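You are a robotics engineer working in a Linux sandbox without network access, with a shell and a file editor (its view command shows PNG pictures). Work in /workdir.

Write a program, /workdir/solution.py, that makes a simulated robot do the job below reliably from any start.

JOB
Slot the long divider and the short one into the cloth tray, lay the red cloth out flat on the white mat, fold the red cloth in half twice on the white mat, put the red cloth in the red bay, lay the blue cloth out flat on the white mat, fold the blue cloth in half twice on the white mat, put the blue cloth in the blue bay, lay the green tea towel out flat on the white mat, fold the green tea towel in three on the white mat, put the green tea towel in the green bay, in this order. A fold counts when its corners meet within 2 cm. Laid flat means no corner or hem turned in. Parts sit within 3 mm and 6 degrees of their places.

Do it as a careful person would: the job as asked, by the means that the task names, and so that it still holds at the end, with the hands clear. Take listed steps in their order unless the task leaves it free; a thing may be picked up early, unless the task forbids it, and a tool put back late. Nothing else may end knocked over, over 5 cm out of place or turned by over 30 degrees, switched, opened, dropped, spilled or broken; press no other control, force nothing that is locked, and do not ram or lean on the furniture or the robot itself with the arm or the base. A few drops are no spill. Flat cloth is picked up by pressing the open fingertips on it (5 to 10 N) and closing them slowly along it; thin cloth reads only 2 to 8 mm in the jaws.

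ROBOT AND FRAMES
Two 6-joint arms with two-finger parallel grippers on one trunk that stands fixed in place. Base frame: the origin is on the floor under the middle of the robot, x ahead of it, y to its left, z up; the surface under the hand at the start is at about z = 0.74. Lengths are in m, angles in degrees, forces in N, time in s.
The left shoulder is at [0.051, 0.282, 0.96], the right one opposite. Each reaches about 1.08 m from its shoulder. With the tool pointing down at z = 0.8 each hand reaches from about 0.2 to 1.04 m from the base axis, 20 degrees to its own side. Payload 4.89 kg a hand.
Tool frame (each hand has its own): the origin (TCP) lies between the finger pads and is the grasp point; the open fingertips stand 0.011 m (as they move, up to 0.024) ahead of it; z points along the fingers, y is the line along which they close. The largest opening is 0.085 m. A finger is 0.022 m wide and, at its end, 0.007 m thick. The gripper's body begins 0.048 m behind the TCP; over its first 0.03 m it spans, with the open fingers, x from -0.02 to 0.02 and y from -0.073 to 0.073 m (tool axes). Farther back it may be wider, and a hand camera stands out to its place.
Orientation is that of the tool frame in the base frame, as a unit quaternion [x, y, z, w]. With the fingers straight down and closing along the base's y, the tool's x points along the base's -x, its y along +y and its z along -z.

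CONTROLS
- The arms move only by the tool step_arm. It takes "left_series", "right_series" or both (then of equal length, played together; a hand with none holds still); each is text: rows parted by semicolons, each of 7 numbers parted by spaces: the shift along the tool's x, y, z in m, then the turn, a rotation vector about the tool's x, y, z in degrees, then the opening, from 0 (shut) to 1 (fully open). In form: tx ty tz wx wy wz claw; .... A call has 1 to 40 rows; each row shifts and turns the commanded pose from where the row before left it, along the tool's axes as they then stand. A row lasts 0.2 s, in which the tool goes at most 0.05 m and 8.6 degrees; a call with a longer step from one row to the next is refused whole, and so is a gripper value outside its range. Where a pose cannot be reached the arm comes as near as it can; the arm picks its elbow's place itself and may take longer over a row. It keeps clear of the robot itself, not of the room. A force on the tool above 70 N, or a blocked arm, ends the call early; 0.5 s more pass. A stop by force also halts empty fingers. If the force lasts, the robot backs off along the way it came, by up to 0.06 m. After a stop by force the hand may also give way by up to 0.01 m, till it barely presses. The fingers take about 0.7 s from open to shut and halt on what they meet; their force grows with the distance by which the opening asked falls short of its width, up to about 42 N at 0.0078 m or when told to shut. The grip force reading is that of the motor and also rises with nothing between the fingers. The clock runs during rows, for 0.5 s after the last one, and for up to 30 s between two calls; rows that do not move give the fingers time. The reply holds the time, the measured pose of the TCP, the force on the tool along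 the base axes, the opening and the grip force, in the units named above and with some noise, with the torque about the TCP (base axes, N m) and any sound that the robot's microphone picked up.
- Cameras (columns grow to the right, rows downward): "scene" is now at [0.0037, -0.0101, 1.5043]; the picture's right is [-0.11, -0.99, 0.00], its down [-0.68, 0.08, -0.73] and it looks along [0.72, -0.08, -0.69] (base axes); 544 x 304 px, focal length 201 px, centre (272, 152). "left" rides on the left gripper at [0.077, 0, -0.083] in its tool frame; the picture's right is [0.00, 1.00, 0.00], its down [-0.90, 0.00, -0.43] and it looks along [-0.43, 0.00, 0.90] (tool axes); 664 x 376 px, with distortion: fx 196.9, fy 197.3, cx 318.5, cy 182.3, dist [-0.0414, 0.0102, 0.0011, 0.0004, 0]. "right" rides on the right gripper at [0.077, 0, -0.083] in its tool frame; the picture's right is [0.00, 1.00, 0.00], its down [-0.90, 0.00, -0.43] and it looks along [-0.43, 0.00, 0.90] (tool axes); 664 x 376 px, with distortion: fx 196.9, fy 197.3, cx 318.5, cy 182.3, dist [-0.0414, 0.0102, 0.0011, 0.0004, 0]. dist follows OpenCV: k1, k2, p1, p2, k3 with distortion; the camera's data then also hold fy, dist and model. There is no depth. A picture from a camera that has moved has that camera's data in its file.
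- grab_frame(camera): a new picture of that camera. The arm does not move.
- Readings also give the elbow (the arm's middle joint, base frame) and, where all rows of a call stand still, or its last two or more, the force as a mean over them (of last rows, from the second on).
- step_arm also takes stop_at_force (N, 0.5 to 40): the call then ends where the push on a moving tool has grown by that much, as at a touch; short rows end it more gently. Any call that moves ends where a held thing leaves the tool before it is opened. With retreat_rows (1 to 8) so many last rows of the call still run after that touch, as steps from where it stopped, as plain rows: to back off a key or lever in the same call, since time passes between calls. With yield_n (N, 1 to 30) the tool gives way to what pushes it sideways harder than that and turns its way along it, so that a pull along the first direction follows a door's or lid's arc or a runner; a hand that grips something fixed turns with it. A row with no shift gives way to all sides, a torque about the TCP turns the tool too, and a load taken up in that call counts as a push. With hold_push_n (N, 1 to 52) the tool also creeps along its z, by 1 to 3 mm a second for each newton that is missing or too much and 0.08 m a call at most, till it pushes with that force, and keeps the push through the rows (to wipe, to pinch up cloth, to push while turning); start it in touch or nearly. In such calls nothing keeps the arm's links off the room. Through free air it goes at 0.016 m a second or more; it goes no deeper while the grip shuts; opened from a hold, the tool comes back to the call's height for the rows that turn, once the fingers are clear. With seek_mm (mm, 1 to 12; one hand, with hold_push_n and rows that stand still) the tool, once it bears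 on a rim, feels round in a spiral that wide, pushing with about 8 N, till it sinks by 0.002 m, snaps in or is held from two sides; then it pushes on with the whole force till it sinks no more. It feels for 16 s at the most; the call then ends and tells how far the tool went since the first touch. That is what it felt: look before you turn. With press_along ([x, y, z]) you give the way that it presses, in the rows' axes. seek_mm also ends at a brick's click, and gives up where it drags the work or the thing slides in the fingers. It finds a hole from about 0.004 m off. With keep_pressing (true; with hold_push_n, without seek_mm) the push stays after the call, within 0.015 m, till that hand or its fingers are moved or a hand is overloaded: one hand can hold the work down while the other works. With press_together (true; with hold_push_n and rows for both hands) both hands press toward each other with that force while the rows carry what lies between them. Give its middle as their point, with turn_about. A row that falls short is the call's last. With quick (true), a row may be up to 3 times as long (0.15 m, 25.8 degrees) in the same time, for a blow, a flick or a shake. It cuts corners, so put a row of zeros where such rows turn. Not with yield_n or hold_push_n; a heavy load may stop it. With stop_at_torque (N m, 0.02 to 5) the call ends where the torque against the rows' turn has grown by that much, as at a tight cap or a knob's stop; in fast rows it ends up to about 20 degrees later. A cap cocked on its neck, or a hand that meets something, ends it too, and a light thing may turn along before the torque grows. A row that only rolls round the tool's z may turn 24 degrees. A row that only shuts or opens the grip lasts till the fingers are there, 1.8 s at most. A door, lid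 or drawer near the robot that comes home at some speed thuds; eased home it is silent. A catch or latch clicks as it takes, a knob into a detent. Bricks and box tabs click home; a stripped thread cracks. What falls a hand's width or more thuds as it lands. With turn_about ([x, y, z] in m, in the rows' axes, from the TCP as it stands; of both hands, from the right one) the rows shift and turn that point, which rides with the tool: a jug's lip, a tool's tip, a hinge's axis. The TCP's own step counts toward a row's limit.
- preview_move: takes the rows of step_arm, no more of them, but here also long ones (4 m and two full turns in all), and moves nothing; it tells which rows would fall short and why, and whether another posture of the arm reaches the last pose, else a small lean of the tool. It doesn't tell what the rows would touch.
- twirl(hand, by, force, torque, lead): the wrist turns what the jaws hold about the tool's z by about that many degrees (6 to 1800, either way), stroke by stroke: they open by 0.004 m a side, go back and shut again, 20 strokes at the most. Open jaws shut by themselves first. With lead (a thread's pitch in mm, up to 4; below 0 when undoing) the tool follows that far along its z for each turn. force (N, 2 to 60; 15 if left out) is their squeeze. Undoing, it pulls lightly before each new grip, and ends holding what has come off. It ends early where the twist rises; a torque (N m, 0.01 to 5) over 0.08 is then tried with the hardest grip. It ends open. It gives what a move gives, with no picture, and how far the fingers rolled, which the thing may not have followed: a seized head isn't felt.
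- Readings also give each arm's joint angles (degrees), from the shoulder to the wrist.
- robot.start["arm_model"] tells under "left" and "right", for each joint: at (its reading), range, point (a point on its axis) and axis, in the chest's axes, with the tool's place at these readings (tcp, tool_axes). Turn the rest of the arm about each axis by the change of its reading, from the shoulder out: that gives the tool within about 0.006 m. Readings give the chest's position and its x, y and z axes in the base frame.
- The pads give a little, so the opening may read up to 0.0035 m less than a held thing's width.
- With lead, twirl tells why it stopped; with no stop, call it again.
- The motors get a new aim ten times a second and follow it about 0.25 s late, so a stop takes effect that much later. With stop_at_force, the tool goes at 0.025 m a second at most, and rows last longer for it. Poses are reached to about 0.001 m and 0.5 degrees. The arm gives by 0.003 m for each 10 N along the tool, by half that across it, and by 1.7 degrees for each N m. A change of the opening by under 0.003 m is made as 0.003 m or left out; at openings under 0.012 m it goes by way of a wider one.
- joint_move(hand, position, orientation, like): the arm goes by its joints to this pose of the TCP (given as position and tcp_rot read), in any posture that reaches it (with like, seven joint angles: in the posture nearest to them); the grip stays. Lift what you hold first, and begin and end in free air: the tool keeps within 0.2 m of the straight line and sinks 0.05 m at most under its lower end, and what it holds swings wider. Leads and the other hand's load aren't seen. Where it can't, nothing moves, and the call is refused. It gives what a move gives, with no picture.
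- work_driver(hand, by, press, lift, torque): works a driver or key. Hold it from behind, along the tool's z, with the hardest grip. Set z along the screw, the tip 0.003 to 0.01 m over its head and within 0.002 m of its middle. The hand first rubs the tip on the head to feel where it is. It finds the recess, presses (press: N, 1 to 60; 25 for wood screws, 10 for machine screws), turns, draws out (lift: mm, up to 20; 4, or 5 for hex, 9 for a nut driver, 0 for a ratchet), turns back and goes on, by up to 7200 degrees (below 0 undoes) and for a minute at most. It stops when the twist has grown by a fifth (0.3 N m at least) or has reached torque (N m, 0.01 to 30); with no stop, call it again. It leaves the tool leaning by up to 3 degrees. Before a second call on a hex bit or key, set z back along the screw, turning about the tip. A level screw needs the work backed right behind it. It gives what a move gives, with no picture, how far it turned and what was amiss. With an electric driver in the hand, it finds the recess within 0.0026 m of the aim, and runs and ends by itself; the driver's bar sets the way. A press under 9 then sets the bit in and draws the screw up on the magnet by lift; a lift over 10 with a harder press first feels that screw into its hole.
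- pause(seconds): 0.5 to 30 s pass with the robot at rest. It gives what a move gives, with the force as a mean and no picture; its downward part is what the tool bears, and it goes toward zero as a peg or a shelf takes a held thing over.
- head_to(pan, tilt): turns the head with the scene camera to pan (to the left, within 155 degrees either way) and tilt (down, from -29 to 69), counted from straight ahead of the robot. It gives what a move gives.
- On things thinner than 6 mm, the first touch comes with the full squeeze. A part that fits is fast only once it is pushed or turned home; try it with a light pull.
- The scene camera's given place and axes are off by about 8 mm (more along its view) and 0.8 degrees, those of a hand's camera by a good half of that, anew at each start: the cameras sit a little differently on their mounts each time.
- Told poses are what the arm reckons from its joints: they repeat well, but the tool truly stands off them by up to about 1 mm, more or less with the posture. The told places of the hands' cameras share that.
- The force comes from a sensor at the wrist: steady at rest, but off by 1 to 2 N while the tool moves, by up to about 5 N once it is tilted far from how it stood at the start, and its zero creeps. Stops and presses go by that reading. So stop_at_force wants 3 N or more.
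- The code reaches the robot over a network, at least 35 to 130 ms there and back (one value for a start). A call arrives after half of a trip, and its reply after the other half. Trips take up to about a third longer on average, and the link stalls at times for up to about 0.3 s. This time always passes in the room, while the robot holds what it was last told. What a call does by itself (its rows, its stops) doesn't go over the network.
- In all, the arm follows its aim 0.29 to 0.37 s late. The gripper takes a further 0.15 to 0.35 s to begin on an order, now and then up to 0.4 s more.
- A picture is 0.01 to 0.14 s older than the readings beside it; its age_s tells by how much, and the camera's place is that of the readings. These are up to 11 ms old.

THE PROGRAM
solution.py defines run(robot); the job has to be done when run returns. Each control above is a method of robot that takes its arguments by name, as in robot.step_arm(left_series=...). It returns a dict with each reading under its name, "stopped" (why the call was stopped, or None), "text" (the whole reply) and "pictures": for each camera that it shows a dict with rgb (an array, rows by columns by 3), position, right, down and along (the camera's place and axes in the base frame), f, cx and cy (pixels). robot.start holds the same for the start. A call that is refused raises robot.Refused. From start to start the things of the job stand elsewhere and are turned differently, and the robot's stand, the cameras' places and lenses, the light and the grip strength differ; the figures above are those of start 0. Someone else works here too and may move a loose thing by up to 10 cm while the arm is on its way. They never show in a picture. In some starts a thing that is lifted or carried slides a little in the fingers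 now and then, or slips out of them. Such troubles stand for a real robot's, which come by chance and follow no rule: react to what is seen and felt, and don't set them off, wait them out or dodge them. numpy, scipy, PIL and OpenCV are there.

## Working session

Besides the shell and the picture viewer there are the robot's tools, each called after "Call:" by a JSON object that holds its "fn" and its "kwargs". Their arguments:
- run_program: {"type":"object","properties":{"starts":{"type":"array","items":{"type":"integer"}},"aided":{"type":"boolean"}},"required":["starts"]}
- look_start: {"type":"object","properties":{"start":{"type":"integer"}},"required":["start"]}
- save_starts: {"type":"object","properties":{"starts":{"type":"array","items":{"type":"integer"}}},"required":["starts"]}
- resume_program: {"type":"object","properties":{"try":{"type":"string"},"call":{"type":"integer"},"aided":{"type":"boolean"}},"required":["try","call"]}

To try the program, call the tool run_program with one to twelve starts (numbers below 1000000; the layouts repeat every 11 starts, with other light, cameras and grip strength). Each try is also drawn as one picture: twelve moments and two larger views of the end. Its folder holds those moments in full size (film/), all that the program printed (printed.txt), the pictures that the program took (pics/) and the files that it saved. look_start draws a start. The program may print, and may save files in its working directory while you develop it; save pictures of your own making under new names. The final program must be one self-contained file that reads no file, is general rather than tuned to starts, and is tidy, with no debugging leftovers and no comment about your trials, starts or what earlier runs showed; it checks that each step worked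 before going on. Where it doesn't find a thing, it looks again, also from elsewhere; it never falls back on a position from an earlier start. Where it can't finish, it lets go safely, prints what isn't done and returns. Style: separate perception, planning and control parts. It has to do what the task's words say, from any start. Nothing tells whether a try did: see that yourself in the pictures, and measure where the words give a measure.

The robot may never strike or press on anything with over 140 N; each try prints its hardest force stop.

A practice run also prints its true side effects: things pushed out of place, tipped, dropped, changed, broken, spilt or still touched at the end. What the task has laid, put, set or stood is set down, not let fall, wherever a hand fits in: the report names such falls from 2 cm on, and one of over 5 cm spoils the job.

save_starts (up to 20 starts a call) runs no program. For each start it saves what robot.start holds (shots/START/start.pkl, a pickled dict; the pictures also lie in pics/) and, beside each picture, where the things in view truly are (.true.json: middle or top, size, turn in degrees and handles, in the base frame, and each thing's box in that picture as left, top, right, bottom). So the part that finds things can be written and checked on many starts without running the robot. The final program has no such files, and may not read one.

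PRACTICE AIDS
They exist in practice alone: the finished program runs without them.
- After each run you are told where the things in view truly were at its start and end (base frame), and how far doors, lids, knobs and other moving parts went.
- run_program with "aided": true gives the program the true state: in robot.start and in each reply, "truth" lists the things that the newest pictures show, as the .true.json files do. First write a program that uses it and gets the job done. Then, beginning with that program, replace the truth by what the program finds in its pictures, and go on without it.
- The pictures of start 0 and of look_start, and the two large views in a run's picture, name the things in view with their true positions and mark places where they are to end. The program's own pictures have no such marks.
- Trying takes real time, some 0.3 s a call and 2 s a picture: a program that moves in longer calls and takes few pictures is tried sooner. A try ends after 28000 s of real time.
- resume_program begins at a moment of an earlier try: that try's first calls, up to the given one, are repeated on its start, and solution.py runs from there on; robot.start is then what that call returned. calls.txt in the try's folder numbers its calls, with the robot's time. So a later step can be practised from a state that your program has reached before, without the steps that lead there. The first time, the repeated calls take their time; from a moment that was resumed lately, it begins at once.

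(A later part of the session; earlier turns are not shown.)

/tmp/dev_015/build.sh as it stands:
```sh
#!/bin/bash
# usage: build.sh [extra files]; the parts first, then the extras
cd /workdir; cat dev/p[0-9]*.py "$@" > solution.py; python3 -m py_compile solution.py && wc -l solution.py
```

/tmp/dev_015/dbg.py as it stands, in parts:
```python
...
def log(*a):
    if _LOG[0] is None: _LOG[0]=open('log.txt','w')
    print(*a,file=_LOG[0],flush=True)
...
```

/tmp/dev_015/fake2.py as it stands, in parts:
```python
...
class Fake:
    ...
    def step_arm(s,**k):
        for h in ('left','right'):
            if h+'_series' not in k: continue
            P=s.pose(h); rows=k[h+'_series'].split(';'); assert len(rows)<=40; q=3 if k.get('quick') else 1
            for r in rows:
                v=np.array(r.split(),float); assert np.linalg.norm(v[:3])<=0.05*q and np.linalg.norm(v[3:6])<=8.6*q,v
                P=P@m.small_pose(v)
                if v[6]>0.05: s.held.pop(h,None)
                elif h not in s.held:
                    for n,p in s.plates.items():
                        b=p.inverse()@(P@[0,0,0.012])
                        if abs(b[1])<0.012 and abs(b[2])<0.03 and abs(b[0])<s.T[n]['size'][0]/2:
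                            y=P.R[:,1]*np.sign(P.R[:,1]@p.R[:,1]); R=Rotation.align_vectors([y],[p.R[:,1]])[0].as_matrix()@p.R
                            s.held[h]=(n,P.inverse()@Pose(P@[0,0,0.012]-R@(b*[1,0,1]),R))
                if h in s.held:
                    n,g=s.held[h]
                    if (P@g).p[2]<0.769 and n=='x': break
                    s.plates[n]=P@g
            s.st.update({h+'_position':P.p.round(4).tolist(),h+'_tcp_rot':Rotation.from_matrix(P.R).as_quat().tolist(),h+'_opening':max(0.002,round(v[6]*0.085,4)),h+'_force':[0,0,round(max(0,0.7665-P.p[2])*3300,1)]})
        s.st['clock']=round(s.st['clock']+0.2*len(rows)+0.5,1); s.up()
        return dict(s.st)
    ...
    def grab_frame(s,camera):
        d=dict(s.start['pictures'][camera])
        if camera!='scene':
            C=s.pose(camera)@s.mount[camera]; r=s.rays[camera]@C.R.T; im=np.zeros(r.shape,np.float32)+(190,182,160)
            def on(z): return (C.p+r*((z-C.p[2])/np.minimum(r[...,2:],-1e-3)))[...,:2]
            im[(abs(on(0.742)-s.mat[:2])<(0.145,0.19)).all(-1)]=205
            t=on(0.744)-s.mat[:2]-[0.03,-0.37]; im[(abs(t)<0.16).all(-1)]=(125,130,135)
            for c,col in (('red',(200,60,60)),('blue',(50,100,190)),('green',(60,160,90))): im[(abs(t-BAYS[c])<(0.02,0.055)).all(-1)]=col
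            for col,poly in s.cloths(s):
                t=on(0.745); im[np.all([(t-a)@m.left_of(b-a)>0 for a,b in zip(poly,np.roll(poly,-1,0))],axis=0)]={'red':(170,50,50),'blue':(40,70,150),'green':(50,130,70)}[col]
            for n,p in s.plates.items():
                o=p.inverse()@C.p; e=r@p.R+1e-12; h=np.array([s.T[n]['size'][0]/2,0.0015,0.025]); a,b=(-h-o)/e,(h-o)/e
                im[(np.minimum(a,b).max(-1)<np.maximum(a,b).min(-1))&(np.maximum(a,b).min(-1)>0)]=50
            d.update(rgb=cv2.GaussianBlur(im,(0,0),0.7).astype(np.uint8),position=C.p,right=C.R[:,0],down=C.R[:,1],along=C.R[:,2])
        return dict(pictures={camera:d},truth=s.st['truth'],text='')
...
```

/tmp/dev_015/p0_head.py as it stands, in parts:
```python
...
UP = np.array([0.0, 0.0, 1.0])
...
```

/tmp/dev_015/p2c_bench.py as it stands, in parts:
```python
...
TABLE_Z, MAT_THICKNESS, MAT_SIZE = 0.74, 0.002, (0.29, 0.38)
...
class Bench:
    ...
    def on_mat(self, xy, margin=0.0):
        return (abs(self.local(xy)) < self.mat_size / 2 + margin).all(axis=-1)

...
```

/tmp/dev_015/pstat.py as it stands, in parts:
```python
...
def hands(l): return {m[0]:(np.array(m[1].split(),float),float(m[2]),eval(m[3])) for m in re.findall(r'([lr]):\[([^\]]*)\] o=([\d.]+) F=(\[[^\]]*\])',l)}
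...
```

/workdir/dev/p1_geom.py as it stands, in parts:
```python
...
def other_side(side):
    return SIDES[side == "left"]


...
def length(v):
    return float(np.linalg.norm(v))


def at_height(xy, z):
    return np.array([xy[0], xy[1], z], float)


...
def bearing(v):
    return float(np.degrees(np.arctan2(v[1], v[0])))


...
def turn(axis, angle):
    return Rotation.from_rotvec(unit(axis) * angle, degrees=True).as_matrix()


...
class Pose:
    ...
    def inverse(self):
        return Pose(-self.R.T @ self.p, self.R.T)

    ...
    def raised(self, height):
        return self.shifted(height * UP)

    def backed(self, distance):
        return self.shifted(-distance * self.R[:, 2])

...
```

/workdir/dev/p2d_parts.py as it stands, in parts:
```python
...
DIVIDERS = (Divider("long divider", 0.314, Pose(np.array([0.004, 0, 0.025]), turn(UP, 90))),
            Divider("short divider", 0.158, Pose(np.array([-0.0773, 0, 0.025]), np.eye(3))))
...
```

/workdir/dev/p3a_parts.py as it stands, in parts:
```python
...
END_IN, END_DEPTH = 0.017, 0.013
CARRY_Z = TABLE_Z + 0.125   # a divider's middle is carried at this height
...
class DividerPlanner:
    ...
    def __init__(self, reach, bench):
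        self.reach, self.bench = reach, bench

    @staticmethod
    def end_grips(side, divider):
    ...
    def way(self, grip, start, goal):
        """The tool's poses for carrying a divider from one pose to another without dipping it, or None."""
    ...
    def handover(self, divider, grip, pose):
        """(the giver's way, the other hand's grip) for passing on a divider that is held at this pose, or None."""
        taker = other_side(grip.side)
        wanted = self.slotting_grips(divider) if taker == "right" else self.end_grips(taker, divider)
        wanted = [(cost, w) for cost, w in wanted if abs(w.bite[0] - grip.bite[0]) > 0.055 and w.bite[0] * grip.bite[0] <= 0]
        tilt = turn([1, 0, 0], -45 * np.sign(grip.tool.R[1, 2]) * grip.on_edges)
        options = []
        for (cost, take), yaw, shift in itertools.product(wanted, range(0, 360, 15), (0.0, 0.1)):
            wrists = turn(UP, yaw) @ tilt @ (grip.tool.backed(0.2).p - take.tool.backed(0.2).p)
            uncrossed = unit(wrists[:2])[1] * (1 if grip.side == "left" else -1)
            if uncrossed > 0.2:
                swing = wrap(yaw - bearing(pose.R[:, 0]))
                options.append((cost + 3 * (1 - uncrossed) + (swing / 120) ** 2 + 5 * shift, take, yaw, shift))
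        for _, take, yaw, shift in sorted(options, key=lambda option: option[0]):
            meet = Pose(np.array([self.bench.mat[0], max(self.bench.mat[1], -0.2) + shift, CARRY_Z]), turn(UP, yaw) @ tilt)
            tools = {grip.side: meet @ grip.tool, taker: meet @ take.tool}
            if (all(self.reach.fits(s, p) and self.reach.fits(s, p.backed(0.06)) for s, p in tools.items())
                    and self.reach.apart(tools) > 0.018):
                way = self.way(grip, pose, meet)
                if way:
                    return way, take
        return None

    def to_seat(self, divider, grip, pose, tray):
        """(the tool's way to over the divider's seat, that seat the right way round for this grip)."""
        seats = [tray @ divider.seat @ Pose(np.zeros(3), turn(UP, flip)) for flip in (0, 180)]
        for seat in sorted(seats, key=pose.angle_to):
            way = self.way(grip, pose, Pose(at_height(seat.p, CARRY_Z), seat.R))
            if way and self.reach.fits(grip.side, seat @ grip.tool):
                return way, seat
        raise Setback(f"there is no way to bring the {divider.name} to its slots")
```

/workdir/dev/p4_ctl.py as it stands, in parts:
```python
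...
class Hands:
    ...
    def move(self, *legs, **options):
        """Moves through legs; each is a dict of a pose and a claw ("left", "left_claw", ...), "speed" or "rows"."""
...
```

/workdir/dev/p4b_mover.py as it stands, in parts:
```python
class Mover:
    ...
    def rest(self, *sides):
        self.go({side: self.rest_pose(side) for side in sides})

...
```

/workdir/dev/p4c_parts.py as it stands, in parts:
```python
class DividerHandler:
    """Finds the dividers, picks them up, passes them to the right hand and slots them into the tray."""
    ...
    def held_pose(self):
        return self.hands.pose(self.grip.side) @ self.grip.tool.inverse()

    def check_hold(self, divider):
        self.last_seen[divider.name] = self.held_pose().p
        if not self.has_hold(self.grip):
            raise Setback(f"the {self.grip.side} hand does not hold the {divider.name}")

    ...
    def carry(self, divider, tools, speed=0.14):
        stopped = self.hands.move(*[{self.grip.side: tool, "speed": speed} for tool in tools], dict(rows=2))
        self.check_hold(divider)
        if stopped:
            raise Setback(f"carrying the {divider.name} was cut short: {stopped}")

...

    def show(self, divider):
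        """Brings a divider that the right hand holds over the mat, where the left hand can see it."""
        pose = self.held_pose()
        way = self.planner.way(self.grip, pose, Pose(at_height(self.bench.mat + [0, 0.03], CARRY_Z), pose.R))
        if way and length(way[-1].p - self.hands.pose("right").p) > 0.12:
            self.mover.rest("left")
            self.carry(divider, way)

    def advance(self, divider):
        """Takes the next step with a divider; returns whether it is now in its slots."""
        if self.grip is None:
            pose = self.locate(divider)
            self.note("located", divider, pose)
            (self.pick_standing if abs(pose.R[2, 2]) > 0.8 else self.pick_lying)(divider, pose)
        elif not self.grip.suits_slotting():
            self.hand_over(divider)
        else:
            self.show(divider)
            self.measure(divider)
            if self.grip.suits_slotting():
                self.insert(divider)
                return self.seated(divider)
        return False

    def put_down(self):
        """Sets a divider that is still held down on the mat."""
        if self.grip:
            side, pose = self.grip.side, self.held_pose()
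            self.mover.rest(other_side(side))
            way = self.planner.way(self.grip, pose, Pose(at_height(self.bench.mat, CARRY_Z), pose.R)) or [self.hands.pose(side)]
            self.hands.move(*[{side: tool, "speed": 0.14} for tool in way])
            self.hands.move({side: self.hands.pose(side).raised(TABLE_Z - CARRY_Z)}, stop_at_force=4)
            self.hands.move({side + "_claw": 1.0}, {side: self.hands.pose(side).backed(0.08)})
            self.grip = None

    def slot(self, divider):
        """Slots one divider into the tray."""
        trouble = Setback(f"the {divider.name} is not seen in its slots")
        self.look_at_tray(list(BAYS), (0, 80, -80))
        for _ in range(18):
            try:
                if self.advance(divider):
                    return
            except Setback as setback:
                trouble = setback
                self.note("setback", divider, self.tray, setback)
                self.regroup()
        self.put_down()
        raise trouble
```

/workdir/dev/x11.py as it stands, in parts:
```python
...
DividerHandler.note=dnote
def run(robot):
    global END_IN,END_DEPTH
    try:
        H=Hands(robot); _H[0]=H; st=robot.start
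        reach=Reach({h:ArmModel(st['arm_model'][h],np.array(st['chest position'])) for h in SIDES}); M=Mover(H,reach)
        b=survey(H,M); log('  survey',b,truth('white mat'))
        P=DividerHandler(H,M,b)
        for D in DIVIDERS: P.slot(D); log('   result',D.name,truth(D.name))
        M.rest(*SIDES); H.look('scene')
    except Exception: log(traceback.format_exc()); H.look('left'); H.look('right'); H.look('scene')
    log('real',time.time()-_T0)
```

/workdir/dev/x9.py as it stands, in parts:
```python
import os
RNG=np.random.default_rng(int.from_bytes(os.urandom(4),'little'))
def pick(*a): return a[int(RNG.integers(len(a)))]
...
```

```bash
cd /workdir; for s in 3 7; do (timeout 280 python3 dev/fake2.py $s; grep -v "^\[" /tmp/fk/log.txt | cut -c1-200 | grep -v "\* step" | tail -40); done
```

```text
  survey Bench(mat=array([ 0.74, -0.08]), yaw=np.float64(0.002900996624702035), mat_size=array([0.29, 0.38]), mat_z=np.float64(0.7421375859148542), edge_x=np.float64(0.5720013781699371)) {'name': 'whi
    * located long divider [1.009 0.194 0.771] err [ 0.  -0.  -0.1] yaw 0.0 pitch 0.0 up 1.00 true [1.009, 0.194, 0.771] -64.99999999993501 0 | stand None tray None [ 0.77  -0.45   0.744] -0.01
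    * half shut long divider [1.009 0.194 0.771] err [ 0.  -0.  -0.1] yaw 0.0 pitch 0.0 up 1.00 true [1.009, 0.194, 0.771] -64.99999999993501 0
    * shut long divider [1.009 0.194 0.771] err [ 0.  -0.  -0.1] yaw -0.0 pitch 0.0 up 1.00 true [1.009, 0.194, 0.771] -64.99686171493973 0 | stand None tray None [ 0.77  -0.45   0.744] -0.01
    * measured long divider [ 0.74  -0.08   0.865] err [ 0.   0.  -0.1] yaw -0.0 pitch 0.1 up 1.00 true [0.74, -0.08, 0.8651] -90.00002720767922 0 [1. 1. 1. 1.]
    * half shut long divider [ 0.74  -0.08   0.865] err [ 0.   0.  -0.1] yaw -0.0 pitch 0.1 up 1.00 true [0.74, -0.08, 0.8651] -90.00002720767922 0
    * shut long divider [ 0.74  -0.08   0.865] err [ 0.   0.  -0.1] yaw -0.0 pitch 0.1 up 1.00 true [0.74, -0.08, 0.8651] -90.00002496827808 0 | stand None tray None [ 0.77  -0.45   0.744] -0.01
    * measured long divider [ 0.74  -0.08   0.865] err [0.1 0.  0. ] yaw -0.0 pitch 0.0 up 1.00 true [0.74, -0.08, 0.8651] -90.00002496827808 0 [1. 1. 1. 1.]
    * over long divider [ 0.774 -0.45   0.805] err [ 0.1 -0.   0. ] yaw 0.0 pitch 0.0 up 1.00 true [0.774, -0.4497, 0.805] 89.98601268676416 0 | stand None tray None [ 0.77  -0.45   0.744] -0.01
    * down long divider [ 0.774 -0.45   0.761] err [ 0.1 -0.   0. ] yaw 0.0 pitch 0.0 up 1.00 true [0.774, -0.4497, 0.761] 89.98601268676418 0
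   result long divider {'name': 'long divider', 'centre': [0.774, -0.4497, 0.761], 'size': [0.314, 0.013, 0.05], 'yaw': 89.98601268676418, 'tilt': 0, 'foot_top_z': [0.746, 0.796], 'box': [220, 263, 31
    * located short divider [0.969 0.175 0.771] err [-0.1  0.   0. ] yaw 0.0 pitch 0.0 up 1.00 true [0.969, 0.175, 0.771] -64.99999999993501 0 | stand None tray None [ 0.77  -0.45   0.744] -0.01
    * half shut short divider [0.969 0.175 0.771] err [-0.1  0.   0. ] yaw 0.0 pitch 0.0 up 1.00 true [0.969, 0.175, 0.771] -64.99999999993501 0
    * shut short divider [0.969 0.175 0.771] err [-0.1  0.   0. ] yaw 0.0 pitch 0.0 up 1.00 true [0.969, 0.175, 0.771] -64.99387666520376 0 | stand None tray None [ 0.77  -0.45   0.744] -0.01
    * measured short divider [ 0.74  -0.08   0.865] err [-0. -0.  0.] yaw 0.0 pitch 0.0 up 1.00 true [0.74, -0.0799, 0.865] -89.99999301340588 0 [1. 1. 1. 1.]
    * half shut short divider [ 0.74  -0.08   0.865] err [-0. -0.  0.] yaw 0.0 pitch 0.0 up 1.00 true [0.74, -0.0799, 0.865] -89.99999301340588 0
    * shut short divider [ 0.74  -0.08   0.865] err [-0. -0.  0.] yaw 0.0 pitch 0.0 up 1.00 true [0.74, -0.0799, 0.865] -89.99999422887278 0 | stand None tray None [ 0.77  -0.45   0.744] -0.01
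    * measured short divider [ 0.74  -0.08   0.865] err [-0. -0.  0.] yaw 0.0 pitch 0.0 up 1.00 true [0.74, -0.0799, 0.865] -89.99999422887278 0 [1. 1. 1. 1.]
    * over short divider [ 0.693 -0.45   0.805] err [-0. -0.  0.] yaw -0.0 pitch -0.0 up 1.00 true [0.6927, -0.4497, 0.805] -0.011755882481061462 0 | stand None tray None [ 0.77  -0.45   0.744] -0.01
    * down short divider [ 0.693 -0.45   0.761] err [-0. -0.  0.] yaw -0.0 pitch -0.0 up 1.00 true [0.6927, -0.4497, 0.761] -0.011755882481061462 0
   result short divider {'name': 'short divider', 'centre': [0.6927, -0.4497, 0.761], 'size': [0.158, 0.003, 0.05], 'yaw': -0.011755882481061462, 'tilt': 0, 'foot_top_z': [0.746, 0.796], 'box': [234, 
real 15.179727792739868
  survey Bench(mat=array([ 0.74, -0.08]), yaw=np.float64(0.0014405858138428628), mat_size=array([0.29, 0.38]), mat_z=np.float64(0.7421289734838743), edge_x=np.float64(0.5720225561218392)) {'name': 'wh
    * located long divider [1.073 0.195 0.765] err [0.  0.1 0.2] yaw 0.0 pitch 0.0 up 1.00 true [1.073, 0.195, 0.765] 77.99999999992198 0 | stand None tray None [ 0.77  -0.45   0.744] -0.02
    * half shut long divider [1.08  0.194 0.767] err [ 0.  -7.  -2.1] yaw 0.0 pitch 0.0 up 0.81 true [1.073, 0.195, 0.765] 77.99999999992198 0
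    * shut long divider [1.08  0.194 0.767] err [0.  0.  0.2] yaw 0.0 pitch 0.0 up 0.81 true [1.0799, 0.1935, 0.7673] 78.0072122067278 0 | stand None tray None [ 0.77  -0.45   0.744] -0.02
    * measured long divider [ 0.74  -0.08   0.865] err [-0. -0. -0.] yaw 0.0 pitch -0.0 up 1.00 true [0.74, -0.0799, 0.8649] 90.0000059191194 0 [1. 1. 1. 1.]
    * half shut long divider [ 0.74  -0.08   0.865] err [-0. -0. -0.] yaw 0.0 pitch -0.0 up 1.00 true [0.74, -0.0799, 0.8649] 90.0000059191194 0
    * shut long divider [ 0.74  -0.08   0.865] err [-0. -0. -0.] yaw 0.0 pitch -0.0 up 1.00 true [0.74, -0.0799, 0.8649] 90.00000422910371 0 | stand None tray None [ 0.77  -0.45   0.744] -0.02
    * measured long divider [ 0.74  -0.08   0.865] err [0. 0. 0.] yaw 0.0 pitch -0.0 up 1.00 true [0.74, -0.0799, 0.8649] 90.00000422910371 0 [1. 1. 1. 1.]
    * over long divider [ 0.774 -0.45   0.805] err [ 0. -0.  0.] yaw -0.0 pitch 0.0 up 1.00 true [0.774, -0.4497, 0.805] -90.01914123235771 0 | stand None tray None [ 0.77  -0.45   0.744] -0.02
    * down long divider [ 0.774 -0.45   0.761] err [ 0. -0.  0.] yaw -0.0 pitch 0.0 up 1.00 true [0.774, -0.4497, 0.761] -90.01914123235771 0
   result long divider {'name': 'long divider', 'centre': [0.774, -0.4497, 0.761], 'size': [0.314, 0.013, 0.05], 'yaw': -90.01914123235771, 'tilt': 0, 'foot_top_z': [0.74, 0.79], 'box': [251, 290, 363
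    * located short divider [0.93  0.202 0.771] err [-0.1  0.   0.1] yaw 0.0 pitch 0.0 up 1.00 true [0.93, 0.202, 0.771] -91.999999999908 0 | stand None tray None [ 0.77  -0.45   0.744] -0.03
    * half shut short divider [0.93  0.202 0.771] err [-0.1  0.   0.1] yaw 0.0 pitch 0.0 up 1.00 true [0.93, 0.202, 0.771] -91.999999999908 0
    * shut short divider [0.93  0.202 0.771] err [-0.1  0.   0.1] yaw 0.0 pitch 0.0 up 1.00 true [0.93, 0.202, 0.771] -91.99987651611625 0 | stand None tray None [ 0.77  -0.45   0.744] -0.03
    * measured short divider [ 0.74  -0.08   0.865] err [0.  0.  0.1] yaw 0.0 pitch -0.0 up 1.00 true [0.74, -0.0799, 0.8649] -90.00003762951293 0 [1. 1. 1. 1.]
    * half shut short divider [ 0.74  -0.08   0.865] err [0.  0.  0.1] yaw 0.0 pitch -0.0 up 1.00 true [0.74, -0.0799, 0.8649] -90.00003762951293 0
    * shut short divider [ 0.74  -0.08   0.865] err [0.  0.  0.1] yaw -0.0 pitch -0.0 up 1.00 true [0.74, -0.0799, 0.8649] -90.00003531338814 0 | stand None tray None [ 0.77  -0.45   0.744] -0.03
    * measured short divider [ 0.74  -0.08   0.865] err [-0.  0.  0.] yaw -0.0 pitch 0.0 up 1.00 true [0.74, -0.0799, 0.8649] -90.00003531338814 0 [1. 1. 1. 1.]
    * over short divider [ 0.693 -0.45   0.805] err [-0. -0.  0.] yaw 0.0 pitch 0.0 up 1.00 true [0.6927, -0.4497, 0.805] -0.03349413066064361 0 | stand None tray None [ 0.77  -0.45   0.744] -0.03
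    * down short divider [ 0.693 -0.45   0.761] err [-0. -0.  0.] yaw 0.0 pitch 0.0 up 1.00 true [0.6927, -0.4497, 0.761] -0.03349413066064361 0
   result short divider {'name': 'short divider', 'centre': [0.6927, -0.4497, 0.761], 'size': [0.158, 0.003, 0.05], 'yaw': -0.03349413066064361, 'tilt': 0, 'foot_top_z': [0.746, 0.796], 'box': [277, 2
real 15.288018465042114
```

```bash
cd /workdir; python3 - <<'E'
s=open('dev/fake2.py').read()
s=s.replace("if v[6]>0.05: s.held.pop(h,None)","""if v[6]>0.05:
                    o=s.held.pop(h,None)
                    if o and s.plates[o[0]].p[2]>0.8 and not any(x[0]==o[0] for x in s.held.values()):
                        p=s.plates[o[0]]; s.plates[o[0]]=Pose(at_height(p.p,0.745),turn(UP,bearing(p.R[:,0])+20)@turn([1,0,0],90))""")
s=s.replace("                        if abs(b[1])<0.012 and","                        if abs(P.R[:,1]@p.R[:,2])>0.9 and abs(b[1])<0.012 and abs(b[2])<0.01: s.held[h]=(n,P.inverse()@p)\n                        elif abs(b[1])<0.012 and")
s=s.replace("h+'_opening':max(0.002,","h+'_opening':max(0.05 if h in s.held and abs(s.held[h][1].R[1,2])>0.9 else 0.002 if h in s.held else 0,")
s=s.replace("im[(np.minimum(a,b).max(-1)<np.maximum(a,b).min(-1))&(np.maximum(a,b).min(-1)>0)]=50","""hit=(np.minimum(a,b).max(-1)<np.maximum(a,b).min(-1))&(np.maximum(a,b).min(-1)>0); im[hit]=50
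                q=o+e*np.minimum(a,b).max(-1)[...,None]
                if n[0]=='l': im[hit&(abs(q[...,0])<0.003)&(q[...,2]<0.005)]=25""")
open('dev/fake2.py','w').write(s)
s=open('dev/x11.py').read()
s=s.replace("def run(robot):","""_carry0=DividerHandler.carry; _DROP={}
def _carry(self,D,tools,speed=0.14):
    if len(tools)>2 and D.name in _DROP:
        _DROP[D.name][0]-=1
        if _DROP[D.name][0]<0:
            share=_DROP.pop(D.name)[1]; _carry0(self,D,tools[:max(1,int(len(tools)*share))],speed); c=self.grip.side+'_claw'
            log('  FORCED DROP'); self.hands.move({c:0.3},dict(rows=3),{c:0.0}); self.check_hold(D)
    _carry0(self,D,tools,speed)
DividerHandler.carry=_carry
def run(robot):""").replace("        P=DividerHandler(H,M,b)\n","""        P=DividerHandler(H,M,b); log(os.getcwd()); rng=np.random.default_rng(int(st['pictures']['left']['rgb'].sum()))
        for D in DIVIDERS: _DROP[D.name]=[int(rng.integers(2)),rng.uniform(0.3,1.0)]
        if rng.random()<0.5: END_IN,END_DEPTH=0.028,0.019
        log('  variant',END_IN,_DROP)
""")
open('dev/x11.py','w').write('import os\n'+s)
E
dev/build.sh dev/dbg.py dev/x11.py; for s in 3 8 9; do (timeout 280 python3 dev/fake2.py $s; grep -v "^\[" /tmp/fk/log.txt | cut -c1-200 | grep -v "\* step\|shut\|survey" | tail -40); done
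```

```text
1971 solution.py
    * edges long divider [0.88  0.08  0.745] err [0. 0. 0.] yaw 0.0 pitch 0.0 up 0.00 true [0.8798, 0.0799, 0.745] -55.71161154251275 0
    * setback long divider [ 0.77  -0.45   0.744] err [-109.7 -529.7   -1. ] yaw 55.7 pitch 0.0 up 1.00 true [0.8798, 0.0799, 0.745] -55.71161154251275 0 the left hand does not hold the long divider
    * located long divider [0.88  0.08  0.745] err [0. 0. 0.] yaw 0.0 pitch 0.0 up 0.00 true [0.8798, 0.0799, 0.745] -55.71161154251275 0 | stand None tray None [ 0.77  -0.45   0.744] -0.01
    * edges long divider [0.88  0.08  0.745] err [0. 0. 0.] yaw 0.0 pitch 0.0 up 0.00 true [0.8798, 0.0799, 0.745] -55.71161154251275 0
    * setback long divider [ 0.77  -0.45   0.744] err [-109.7 -529.7   -1. ] yaw 55.7 pitch 0.0 up 1.00 true [0.8798, 0.0799, 0.745] -55.71161154251275 0 the left hand does not hold the long divider
    * located long divider [0.88  0.08  0.745] err [0. 0. 0.] yaw 0.0 pitch -0.0 up 0.00 true [0.8798, 0.0799, 0.745] -55.71161154251275 0 | stand None tray None [ 0.77  -0.45   0.744] -0.01
    * edges long divider [0.88  0.08  0.745] err [0. 0. 0.] yaw 0.0 pitch -0.0 up 0.00 true [0.8798, 0.0799, 0.745] -55.71161154251275 0
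    * setback long divider [ 0.77  -0.45   0.744] err [-109.7 -529.7   -1. ] yaw 55.7 pitch 0.0 up 1.00 true [0.8798, 0.0799, 0.745] -55.71161154251275 0 the left hand does not hold the long divider
    * located long divider [0.88  0.08  0.745] err [0. 0. 0.] yaw 0.0 pitch -0.0 up 0.00 true [0.8798, 0.0799, 0.745] -55.71161154251275 0 | stand None tray None [ 0.77  -0.45   0.744] -0.01
    * edges long divider [0.88  0.08  0.745] err [0. 0. 0.] yaw 0.0 pitch -0.0 up 0.00 true [0.8798, 0.0799, 0.745] -55.71161154251275 0
    * setback long divider [ 0.77  -0.45   0.744] err [-109.7 -529.7   -1. ] yaw 55.7 pitch 0.0 up 1.00 true [0.8798, 0.0799, 0.745] -55.71161154251275 0 the left hand does not hold the long divider
    * located long divider [0.88  0.08  0.745] err [0. 0. 0.] yaw 0.0 pitch 0.0 up 0.00 true [0.8798, 0.0799, 0.745] -55.71161154251275 0 | stand None tray None [ 0.77  -0.45   0.744] -0.01
    * edges long divider [0.88  0.08  0.745] err [0. 0. 0.] yaw 0.0 pitch 0.0 up 0.00 true [0.8798, 0.0799, 0.745] -55.71161154251275 0
    * setback long divider [ 0.77  -0.45   0.744] err [-109.7 -529.7   -1. ] yaw 55.7 pitch 0.0 up 1.00 true [0.8798, 0.0799, 0.745] -55.71161154251275 0 the left hand does not hold the long divider
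    * located long divider [0.88  0.08  0.745] err [0. 0. 0.] yaw 0.0 pitch -0.0 up 0.00 true [0.8798, 0.0799, 0.745] -55.71161154251275 0 | stand None tray None [ 0.77  -0.45   0.744] -0.01
    * edges long divider [0.88  0.08  0.745] err [0. 0. 0.] yaw 0.0 pitch -0.0 up 0.00 true [0.8798, 0.0799, 0.745] -55.71161154251275 0
    * setback long divider [ 0.77  -0.45   0.744] err [-109.7 -529.7   -1. ] yaw 55.7 pitch 0.0 up 1.00 true [0.8798, 0.0799, 0.745] -55.71161154251275 0 the left hand does not hold the long divider
    * located long divider [0.88  0.08  0.745] err [0. 0. 0.] yaw 0.0 pitch 0.0 up 0.00 true [0.8798, 0.0799, 0.745] -55.71161154251275 0 | stand None tray None [ 0.77  -0.45   0.744] -0.01
    * edges long divider [0.88  0.08  0.745] err [0. 0. 0.] yaw 0.0 pitch 0.0 up 0.00 true [0.8798, 0.0799, 0.745] -55.71161154251275 0
    * setback long divider [ 0.77  -0.45   0.744] err [-109.7 -529.7   -1. ] yaw 55.7 pitch 0.0 up 1.00 true [0.8798, 0.0799, 0.745] -55.71161154251275 0 the left hand does not hold the long divider
Traceback (most recent call last):
  File "/workdir/solution.py", line 1968, in run
    for D in DIVIDERS: P.slot(D); log('   result',D.name,truth(D.name))
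                       ~~~~~~^^^
  File "/workdir/solution.py", line 1794, in slot
    raise trouble
  File "/workdir/solution.py", line 1787, in slot
    if self.advance(divider):
       ~~~~~~~~~~~~^^^^^^^^^
  File "/workdir/solution.py", line 1759, in advance
    (self.pick_standing if abs(pose.R[2, 2]) > 0.8 else self.pick_lying)(divider, pose)
    ~~~~~~~~~~~~~~~~~~~~~~~~~~~~~~~~~~~~~~~~~~~~~~~~~~~~~~~~~~~~~~~~~~~~^^^^^^^^^^^^^^^
  File "/workdir/solution.py", line 1661, in pick_lying
    self.check_hold(divider)
    ~~~~~~~~~~~~~~~^^^^^^^^^
  File "/workdir/solution.py", line 1596, in check_hold
    raise Setback(f"the {self.grip.side} hand does not hold the {divider.name}")
sol.Setback: the left hand does not hold the long divider

real 61.31558036804199
    * edges long divider [0.959 0.156 0.745] err [0. 0. 0.] yaw -0.0 pitch 0.0 up 0.00 true [0.9593, 0.1557, 0.745] -67.5093557837076 0
    * setback long divider [ 0.77  -0.4    0.744] err [-189.1 -555.7   -1. ] yaw 67.5 pitch 0.0 up 1.00 true [0.9593, 0.1557, 0.745] -67.5093557837076 0 the left hand does not hold the long divider
    * located long divider [0.959 0.156 0.745] err [0. 0. 0.] yaw -0.0 pitch 0.0 up 0.00 true [0.9593, 0.1557, 0.745] -67.5093557837076 0 | stand None tray None [ 0.77  -0.4    0.744] -0.02
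    * edges long divider [0.959 0.156 0.745] err [0. 0. 0.] yaw -0.0 pitch 0.0 up 0.00 true [0.9593, 0.1557, 0.745] -67.5093557837076 0
    * setback long divider [ 0.77  -0.4    0.744] err [-189.1 -555.7   -1. ] yaw 67.5 pitch 0.0 up 1.00 true [0.9593, 0.1557, 0.745] -67.5093557837076 0 the left hand does not hold the long divider
    * located long divider [0.959 0.156 0.745] err [0. 0. 0.] yaw -0.0 pitch -0.0 up 0.00 true [0.9593, 0.1557, 0.745] -67.5093557837076 0 | stand None tray None [ 0.77  -0.4    0.744] -0.02
    * edges long divider [0.959 0.156 0.745] err [0. 0. 0.] yaw -0.0 pitch -0.0 up 0.00 true [0.9593, 0.1557, 0.745] -67.5093557837076 0
    * setback long divider [ 0.77  -0.4    0.744] err [-189.1 -555.7   -1. ] yaw 67.5 pitch 0.0 up 1.00 true [0.9593, 0.1557, 0.745] -67.5093557837076 0 the left hand does not hold the long divider
    * located long divider [0.959 0.156 0.745] err [0. 0. 0.] yaw -0.0 pitch -0.0 up -0.00 true [0.9593, 0.1557, 0.745] -67.5093557837076 0 | stand None tray None [ 0.77  -0.4    0.744] -0.02
    * edges long divider [0.959 0.156 0.745] err [0. 0. 0.] yaw -0.0 pitch -0.0 up -0.00 true [0.9593, 0.1557, 0.745] -67.5093557837076 0
    * setback long divider [ 0.77  -0.4    0.744] err [-189.1 -555.7   -1. ] yaw 67.5 pitch 0.0 up 1.00 true [0.9593, 0.1557, 0.745] -67.5093557837076 0 the left hand does not hold the long divider
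    * located long divider [0.959 0.156 0.745] err [0. 0. 0.] yaw -0.0 pitch 0.0 up 0.00 true [0.9593, 0.1557, 0.745] -67.5093557837076 0 | stand None tray None [ 0.77  -0.4    0.744] -0.02
    * edges long divider [0.959 0.156 0.745] err [0. 0. 0.] yaw -0.0 pitch 0.0 up 0.00 true [0.9593, 0.1557, 0.745] -67.5093557837076 0
    * setback long divider [ 0.77  -0.4    0.744] err [-189.1 -555.7   -1. ] yaw 67.5 pitch 0.0 up 1.00 true [0.9593, 0.1557, 0.745] -67.5093557837076 0 the left hand does not hold the long divider
    * located long divider [0.959 0.156 0.745] err [0. 0. 0.] yaw -0.0 pitch -0.0 up 0.00 true [0.9593, 0.1557, 0.745] -67.5093557837076 0 | stand None tray None [ 0.77  -0.4    0.744] -0.02
    * edges long divider [0.959 0.156 0.745] err [0. 0. 0.] yaw -0.0 pitch -0.0 up 0.00 true [0.9593, 0.1557, 0.745] -67.5093557837076 0
    * setback long divider [ 0.77  -0.4    0.744] err [-189.1 -555.7   -1. ] yaw 67.5 pitch 0.0 up 1.00 true [0.9593, 0.1557, 0.745] -67.5093557837076 0 the left hand does not hold the long divider
    * located long divider [0.959 0.156 0.745] err [0. 0. 0.] yaw -0.0 pitch 0.0 up 0.00 true [0.9593, 0.1557, 0.745] -67.5093557837076 0 | stand None tray None [ 0.77  -0.4    0.744] -0.02
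    * edges long divider [0.959 0.156 0.745] err [0. 0. 0.] yaw -0.0 pitch 0.0 up 0.00 true [0.9593, 0.1557, 0.745] -67.5093557837076 0
    * setback long divider [ 0.77  -0.4    0.744] err [-189.1 -555.7   -1. ] yaw 67.5 pitch 0.0 up 1.00 true [0.9593, 0.1557, 0.745] -67.5093557837076 0 the left hand does not hold the long divider
Traceback (most recent call last):
  File "/workdir/solution.py", line 1968, in run
    for D in DIVIDERS: P.slot(D); log('   result',D.name,truth(D.name))
                       ~~~~~~^^^
  File "/workdir/solution.py", line 1794, in slot
    raise trouble
  File "/workdir/solution.py", line 1787, in slot
    if self.advance(divider):
       ~~~~~~~~~~~~^^^^^^^^^
  File "/workdir/solution.py", line 1759, in advance
    (self.pick_standing if abs(pose.R[2, 2]) > 0.8 else self.pick_lying)(divider, pose)
    ~~~~~~~~~~~~~~~~~~~~~~~~~~~~~~~~~~~~~~~~~~~~~~~~~~~~~~~~~~~~~~~~~~~~^^^^^^^^^^^^^^^
  File "/workdir/solution.py", line 1661, in pick_lying
    self.check_hold(divider)
    ~~~~~~~~~~~~~~~^^^^^^^^^
  File "/workdir/solution.py", line 1596, in check_hold
    raise Setback(f"the {self.grip.side} hand does not hold the {divider.name}")
sol.Setback: the left hand does not hold the long divider

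real 62.79893159866333
    * edges long divider [ 0.74  -0.25   0.745] err [-0.3 -0.   0.1] yaw -0.1 pitch 0.1 up 0.00 true [0.74, -0.2502, 0.745] -70.00000469617358 0
    * setback long divider [ 0.77  -0.75   0.744] err [  30.1 -499.5   -1. ] yaw 70.0 pitch 0.0 up 1.00 true [0.74, -0.2502, 0.745] -70.00000469617358 0 the left hand does not hold the long divider
    * located long divider [ 0.74  -0.25   0.745] err [-0.1  0.   0.1] yaw 0.0 pitch -0.0 up 0.01 true [0.74, -0.2502, 0.745] -70.00000469617358 0 | stand None tray None [ 0.77  -0.75   0.744] -0.02
    * edges long divider [ 0.74  -0.25   0.745] err [-0.1  0.   0.1] yaw 0.0 pitch -0.0 up 0.01 true [0.74, -0.2502, 0.745] -70.00000469617358 0
    * setback long divider [ 0.77  -0.75   0.744] err [  30.1 -499.5   -1. ] yaw 70.0 pitch 0.0 up 1.00 true [0.74, -0.2502, 0.745] -70.00000469617358 0 the left hand does not hold the long divider
    * located long divider [ 0.74  -0.25   0.745] err [-0.2  0.   0.1] yaw -0.0 pitch 0.0 up 0.00 true [0.74, -0.2502, 0.745] -70.00000469617358 0 | stand None tray None [ 0.77  -0.75   0.744] -0.02
    * edges long divider [ 0.74  -0.25   0.745] err [-0.2  0.   0.1] yaw -0.0 pitch 0.0 up 0.00 true [0.74, -0.2502, 0.745] -70.00000469617358 0
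    * setback long divider [ 0.77  -0.75   0.744] err [  30.1 -499.5   -1. ] yaw 70.0 pitch 0.0 up 1.00 true [0.74, -0.2502, 0.745] -70.00000469617358 0 the left hand does not hold the long divider
    * located long divider [ 0.74  -0.25   0.745] err [-0.2  0.   0.1] yaw 0.0 pitch -0.0 up 0.00 true [0.74, -0.2502, 0.745] -70.00000469617358 0 | stand None tray None [ 0.77  -0.75   0.744] -0.02
    * edges long divider [ 0.74  -0.25   0.745] err [-0.2  0.   0.1] yaw 0.0 pitch -0.0 up 0.00 true [0.74, -0.2502, 0.745] -70.00000469617358 0
    * setback long divider [ 0.77  -0.75   0.744] err [  30.1 -499.5   -1. ] yaw 70.0 pitch 0.0 up 1.00 true [0.74, -0.2502, 0.745] -70.00000469617358 0 the left hand does not hold the long divider
    * located long divider [ 0.74  -0.25   0.745] err [-0.1 -0.   0.1] yaw 0.0 pitch -0.0 up 0.01 true [0.74, -0.2502, 0.745] -70.00000469617358 0 | stand None tray None [ 0.77  -0.75   0.744] -0.02
    * edges long divider [ 0.74  -0.25   0.745] err [-0.1 -0.   0.1] yaw 0.0 pitch -0.0 up 0.01 true [0.74, -0.2502, 0.745] -70.00000469617358 0
    * setback long divider [ 0.77  -0.75   0.744] err [  30.1 -499.5   -1. ] yaw 70.0 pitch 0.0 up 1.00 true [0.74, -0.2502, 0.745] -70.00000469617358 0 the left hand does not hold the long divider
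    * located long divider [ 0.74  -0.25   0.745] err [-0.3 -0.   0.1] yaw -0.1 pitch 0.1 up 0.00 true [0.74, -0.2502, 0.745] -70.00000469617358 0 | stand None tray None [ 0.77  -0.75   0.744] -0.02
    * edges long divider [ 0.74  -0.25   0.745] err [-0.3 -0.   0.1] yaw -0.1 pitch 0.1 up 0.00 true [0.74, -0.2502, 0.745] -70.00000469617358 0
    * setback long divider [ 0.77  -0.75   0.744] err [  30.1 -499.5   -1. ] yaw 70.0 pitch 0.0 up 1.00 true [0.74, -0.2502, 0.745] -70.00000469617358 0 the left hand does not hold the long divider
    * located long divider [ 0.74  -0.25   0.745] err [-0.2  0.   0.1] yaw -0.0 pitch -0.0 up 0.00 true [0.74, -0.2502, 0.745] -70.00000469617358 0 | stand None tray None [ 0.77  -0.75   0.744] -0.02
    * edges long divider [ 0.74  -0.25   0.745] err [-0.2  0.   0.1] yaw -0.0 pitch -0.0 up 0.00 true [0.74, -0.2502, 0.745] -70.00000469617358 0
    * setback long divider [ 0.77  -0.75   0.744] err [  30.1 -499.5   -1. ] yaw 70.0 pitch 0.0 up 1.00 true [0.74, -0.2502, 0.745] -70.00000469617358 0 the left hand does not hold the long divider
Traceback (most recent call last):
  File "/workdir/solution.py", line 1968, in run
    for D in DIVIDERS: P.slot(D); log('   result',D.name,truth(D.name))
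                       ~~~~~~^^^
  File "/workdir/solution.py", line 1794, in slot
    raise trouble
  File "/workdir/solution.py", line 1787, in slot
    if self.advance(divider):
       ~~~~~~~~~~~~^^^^^^^^^
  File "/workdir/solution.py", line 1759, in advance
    (self.pick_standing if abs(pose.R[2, 2]) > 0.8 else self.pick_lying)(divider, pose)
    ~~~~~~~~~~~~~~~~~~~~~~~~~~~~~~~~~~~~~~~~~~~~~~~~~~~~~~~~~~~~~~~~~~~~^^^^^^^^^^^^^^^
  File "/workdir/solution.py", line 1661, in pick_lying
    self.check_hold(divider)
    ~~~~~~~~~~~~~~~^^^^^^^^^
  File "/workdir/solution.py", line 1596, in check_hold
    raise Setback(f"the {self.grip.side} hand does not hold the {divider.name}")
sol.Setback: the left hand does not hold the long divider

real 54.44904160499573
```

```bash
cd /workdir; sed -i 's/>0.9 and abs(b\[1\])<0.012/>0.9 and abs(b[1])<0.02/' dev/fake2.py; for s in 3 9; do (timeout 280 python3 dev/fake2.py $s; grep -v "^\[" /tmp/fk/log.txt | sed 's/true.*] [-0-9.]* 0//' | cut -c1-130 | grep -v "\* step\|shut\|survey" | head -30); done
```

```text
/tmp/fk
  variant 0.017 {'long divider': [0, 0.450555616255882], 'short divider': [1, 0.8393013809840546]}
    * located long divider [1.009 0.194 0.771] err [-0.  0. -0.] yaw 0.0 pitch 0.0 up 1.00  | stand None tray None [ 0.77  -0.45  
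  FORCED DROP
    * setback long divider [ 0.77  -0.45   0.744] err [-109.7 -529.7   -1. ] yaw 55.7 pitch 0.0 up 1.00  the left hand does not ho
    * located long divider [0.88  0.08  0.745] err [0. 0. 0.] yaw 0.0 pitch 0.0 up 0.00  | stand None tray None [ 0.77  -0.45   0.
    * edges long divider [0.88  0.08  0.745] err [0. 0. 0.] yaw 0.0 pitch 0.0 up 0.00 
    * measured long divider [ 0.74  -0.08   0.865] err [-0.1  0.   0.1] yaw -0.0 pitch -0.0 up 0.71  [ 1. nan  1. nan]
    * measured long divider [ 0.74  -0.08   0.865] err [0.  0.1 0.1] yaw 0.0 pitch 0.0 up 0.71  [1. 1. 1. 1.]
    * measured long divider [ 0.74  -0.08   0.865] err [ 0.  -0.   0.2] yaw -0.1 pitch 0.1 up 0.71  [1. 1. 1. 1.]
    * over long divider [ 0.774 -0.45   0.805] err [0.1 0.  0.2] yaw -0.0 pitch -0.0 up 1.00  | stand None tray None [ 0.77  -0.45
    * down long divider [ 0.774 -0.45   0.761] err [0.1 0.  0.2] yaw -0.0 pitch -0.0 up 1.00 
   result long divider {'name': 'long divider', 'centre': [0.774, -0.4498, 0.7608], 'size': [0.314, 0.013, 0.05], 'yaw': 89.986015
    * located short divider [0.969 0.175 0.771] err [0. 0. 0.] yaw 0.0 pitch 0.0 up 1.00  | stand None tray None [ 0.77  -0.45   0
    * measured short divider [ 0.74  -0.08   0.865] err [-0.   0.   0.1] yaw -0.0 pitch -0.0 up 1.00  [1. 1. 1. 1.]
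    * measured short divider [ 0.74  -0.08   0.865] err [-0. -0.  0.] yaw 0.0 pitch 0.0 up 1.00  [1. 1. 1. 1.]
  FORCED DROP
    * setback short divider [ 0.77  -0.45   0.744] err [ 67.3 -77.9  -1. ] yaw -76.8 pitch 0.0 up 1.00  the right hand does not ho
    * located short divider [ 0.703 -0.372  0.745] err [-0.  0.  0.] yaw -0.0 pitch 0.1 up 0.00  | stand None tray None [ 0.77  -0
    * edges short divider [ 0.703 -0.372  0.745] err [-0.  0.  0.] yaw -0.0 pitch 0.1 up 0.00 
    * measured short divider [ 0.74  -0.08   0.865] err [-0.1 -0.1 -0.1] yaw -0.0 pitch -0.0 up 0.71  [1. 1. 1. 1.]
    * measured short divider [ 0.74  -0.08   0.865] err [-0.1 -0.  -0.1] yaw -0.0 pitch -0.0 up 0.71  [1. 1. 1. 1.]
    * measured short divider [ 0.74  -0.08   0.865] err [-0.  -0.  -0.2] yaw 0.0 pitch 0.1 up 1.00  [1. 1. 1. 1.]
    * measured short divider [ 0.74  -0.08   0.865] err [ 0.  0. -0.] yaw -0.0 pitch 0.0 up 1.00  [1. 1. 1. 1.]
    * over short divider [ 0.693 -0.45   0.805] err [ 0.1 -0.  -0. ] yaw 0.0 pitch 0.0 up 1.00  | stand None tray None [ 0.77  -0.
    * down short divider [ 0.693 -0.45   0.761] err [ 0. -0. -0.] yaw 0.0 pitch 0.0 up 1.00 
   result short divider {'name': 'short divider', 'centre': [0.6927, -0.4498, 0.761], 'size': [0.158, 0.003, 0.05], 'yaw': 179.988
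real 24.97978901863098
/tmp/fk
  variant 0.028 {'long divider': [1, 0.5986499958040319], 'short divider': [0, 0.8136706209052327]}
    * located long divider [ 0.978 -0.108  0.771] err [0.2 0.1 0. ] yaw -0.0 pitch 0.0 up 1.00  | stand None tray None [ 0.77  -0.
    * measured long divider [ 0.74  -0.2    0.865] err [-0.   0.   0.1] yaw 0.0 pitch -0.0 up 1.00  [1. 1. 1. 1.]
  FORCED DROP
    * setback long divider [ 0.77  -0.75   0.744] err [  30.1 -499.5   -1. ] yaw 70.0 pitch 0.0 up 1.00  the right hand does not h
    * located long divider [ 0.74  -0.25   0.745] err [-0.2  0.   0.1] yaw -0.0 pitch -0.0 up 0.00  | stand None tray None [ 0.77 
    * edges long divider [ 0.74  -0.25   0.745] err [-0.2  0.   0.1] yaw -0.0 pitch -0.0 up 0.00 
    * measured long divider [ 0.74  -0.2    0.865] err [0.2 0.1 0.1] yaw -0.0 pitch -0.0 up 0.70  [ 1. nan  1. nan]
    * measured long divider [ 0.74  -0.2    0.865] err [0.1 0.  0.1] yaw -0.0 pitch -0.0 up 0.70  [1.   1.   0.97 1.  ]
    * measured long divider [ 0.74  -0.35   0.865] err [0.2 0.  0.1] yaw -0.0 pitch -0.0 up 0.70  [nan nan nan nan]
    * measured long divider [ 0.74  -0.35   0.865] err [0.2 0.  0.1] yaw -0.0 pitch -0.0 up 0.70  [nan nan nan nan]
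    * measured long divider [ 0.74  -0.35   0.865] err [ 0.1  0.  -0.2] yaw -0.1 pitch 0.0 up 0.70  [1. 1. 1. 1.]
    * over long divider [ 0.774 -0.75   0.805] err [ 0.1  0.  -0.2] yaw -0.0 pitch -0.0 up 1.00  | stand None tray None [ 0.77  -0
    * down long divider [ 0.774 -0.75   0.761] err [ 0.2  0.  -0.2] yaw -0.0 pitch -0.0 up 1.00 
   result long divider {'name': 'long divider', 'centre': [0.774, -0.7495, 0.7612], 'size': [0.314, 0.013, 0.05], 'yaw': -90.01681
    * located short divider [ 0.935 -0.114  0.771] err [ 0.2  0.1 -0. ] yaw 0.0 pitch 0.0 up 1.00  | stand None tray None [ 0.77  
  FORCED DROP
    * setback short divider [ 0.77  -0.75   0.744] err [ -13.  -574.5   -1. ] yaw 67.7 pitch 0.0 up 1.00  the left hand does not h
    * located short divider [ 0.783 -0.175  0.745] err [-0.1 -0.1  0.1] yaw -0.0 pitch 0.0 up 0.01  | stand None tray None [ 0.77 
    * edges short divider [ 0.783 -0.175  0.745] err [-0.1 -0.1  0.1] yaw -0.0 pitch 0.0 up 0.01 
    * measured short divider [ 0.74  -0.2    0.865] err [-0.3  0.1  0.1] yaw 0.0 pitch 0.0 up 0.70  [1. 1. 1. 1.]
    * measured short divider [ 0.74  -0.2    0.865] err [-0.2  0.1  0.1] yaw 0.0 pitch -0.0 up 0.70  [1. 1. 1. 1.]
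    * measured short divider [ 0.74  -0.35   0.865] err [-0.3  0.1  0.1] yaw -0.0 pitch -0.0 up 0.70  [nan nan nan nan]
    * measured short divider [ 0.74  -0.35   0.865] err [-0.3  0.1  0.1] yaw -0.0 pitch -0.0 up 0.70  [nan nan nan nan]
    * measured short divider [ 0.74  -0.35   0.865] err [-0.3  0.1  0.3] yaw -0.2 pitch 0.2 up 0.70  [1. 1. 1. 1.]
    * over short divider [ 0.693 -0.75   0.805] err [-0.2  0.   0.2] yaw -0.0 pitch -0.0 up 1.00  | stand None tray None [ 0.77  -
    * down short divider [ 0.693 -0.75   0.761] err [-0.2  0.   0.2] yaw -0.0 pitch -0.0 up 1.00 
   result short divider {'name': 'short divider', 'centre': [0.693, -0.7497, 0.7608], 'size': [0.158, 0.003, 0.05], 'yaw': -0.0330
real 25.497989892959595
```

```bash
cd /workdir; python3 - <<'E'
s=open('dev/p4c_parts.py').read()
a=s.index('    def show('); b=s.index('    def advance(')
s=s[:a]+'''    def show(self, divider):
        """Brings the held divider upright over the mat, where the other hand's camera sees its face."""
        pose = self.held_pose()
        if not self.bench.on_mat(pose.p) or abs(pose.R[0, 1]) < 0.85:
            self.mover.rest(other_side(self.grip.side))
            self.carry(divider, self.planner.to_mat(self.grip, pose))

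'''+s[b:]
a=s.index('    def put_down('); b=s.index('    def slot(')
s=s[:a]+'''    def put_down(self):
        """Sets a divider that is still held down on the mat."""
        if self.grip:
            hands, side = self.hands, self.grip.side
            self.mover.rest(other_side(side))
            hands.move(*[{side: tool, "speed": 0.14} for tool in self.planner.to_mat(self.grip, self.held_pose())])
            hands.move({side: hands.pose(side).raised(TABLE_Z - CARRY_Z)}, stop_at_force=4)
            hands.move({side + "_claw": 1.0}, {side: hands.pose(side).backed(0.08)})
            self.grip = None

'''+s[b:]
open('dev/p4c_parts.py','w').write(s)
s=open('dev/p3a_parts.py').read()
s=s.replace('''            meet = Pose(np.array([self.bench.mat[0], max(self.bench.mat[1], -0.2) + shift, CARRY_Z]), turn(UP, yaw) @ tilt)
''','''            meet = Pose(self.meeting + [0, shift, 0], turn(UP, yaw) @ tilt)
''').replace('''        self.reach, self.bench = reach, bench
''','''        self.reach, self.bench = reach, bench
        self.meeting = np.array([bench.mat[0], max(bench.mat[1], -0.2), CARRY_Z])
''').replace('''    def to_seat(''','''    def to_mat(self, grip, pose):
        """The tool's way for bringing a held divider over the mat, upright and facing the robot if that can be."""
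        goals = sorted((Pose(self.meeting, turn(UP, yaw)) for yaw in (90, -90)), key=pose.angle_to) * (not grip.on_edges)
        ways = (self.way(grip, pose, goal) for goal in goals + [Pose(self.meeting, pose.R)])
        return next(filter(None, ways), [pose @ grip.tool])

    def to_seat(''')
open('dev/p3a_parts.py','w').write(s)
s=open('dev/p4c_parts.py').read()
s=s.replace("if not self.bench.on_mat(pose.p) or abs(pose.R[0, 1]) < 0.85:","if length(pose.p - self.planner.meeting) > 0.13 or abs(pose.R[0, 1]) < 0.85:")
open('dev/p4c_parts.py','w').write(s)
E
dev/build.sh dev/dbg.py dev/x11.py; for s in 9; do (timeout 280 python3 dev/fake2.py $s; grep -v "^\[" /tmp/fk/log.txt | sed 's/true.*] [-0-9.]* 0//' | cut -c1-130 | grep -v "\* step\|shut\|survey" | grep -c result); done
```

```text
1976 solution.py
1
```

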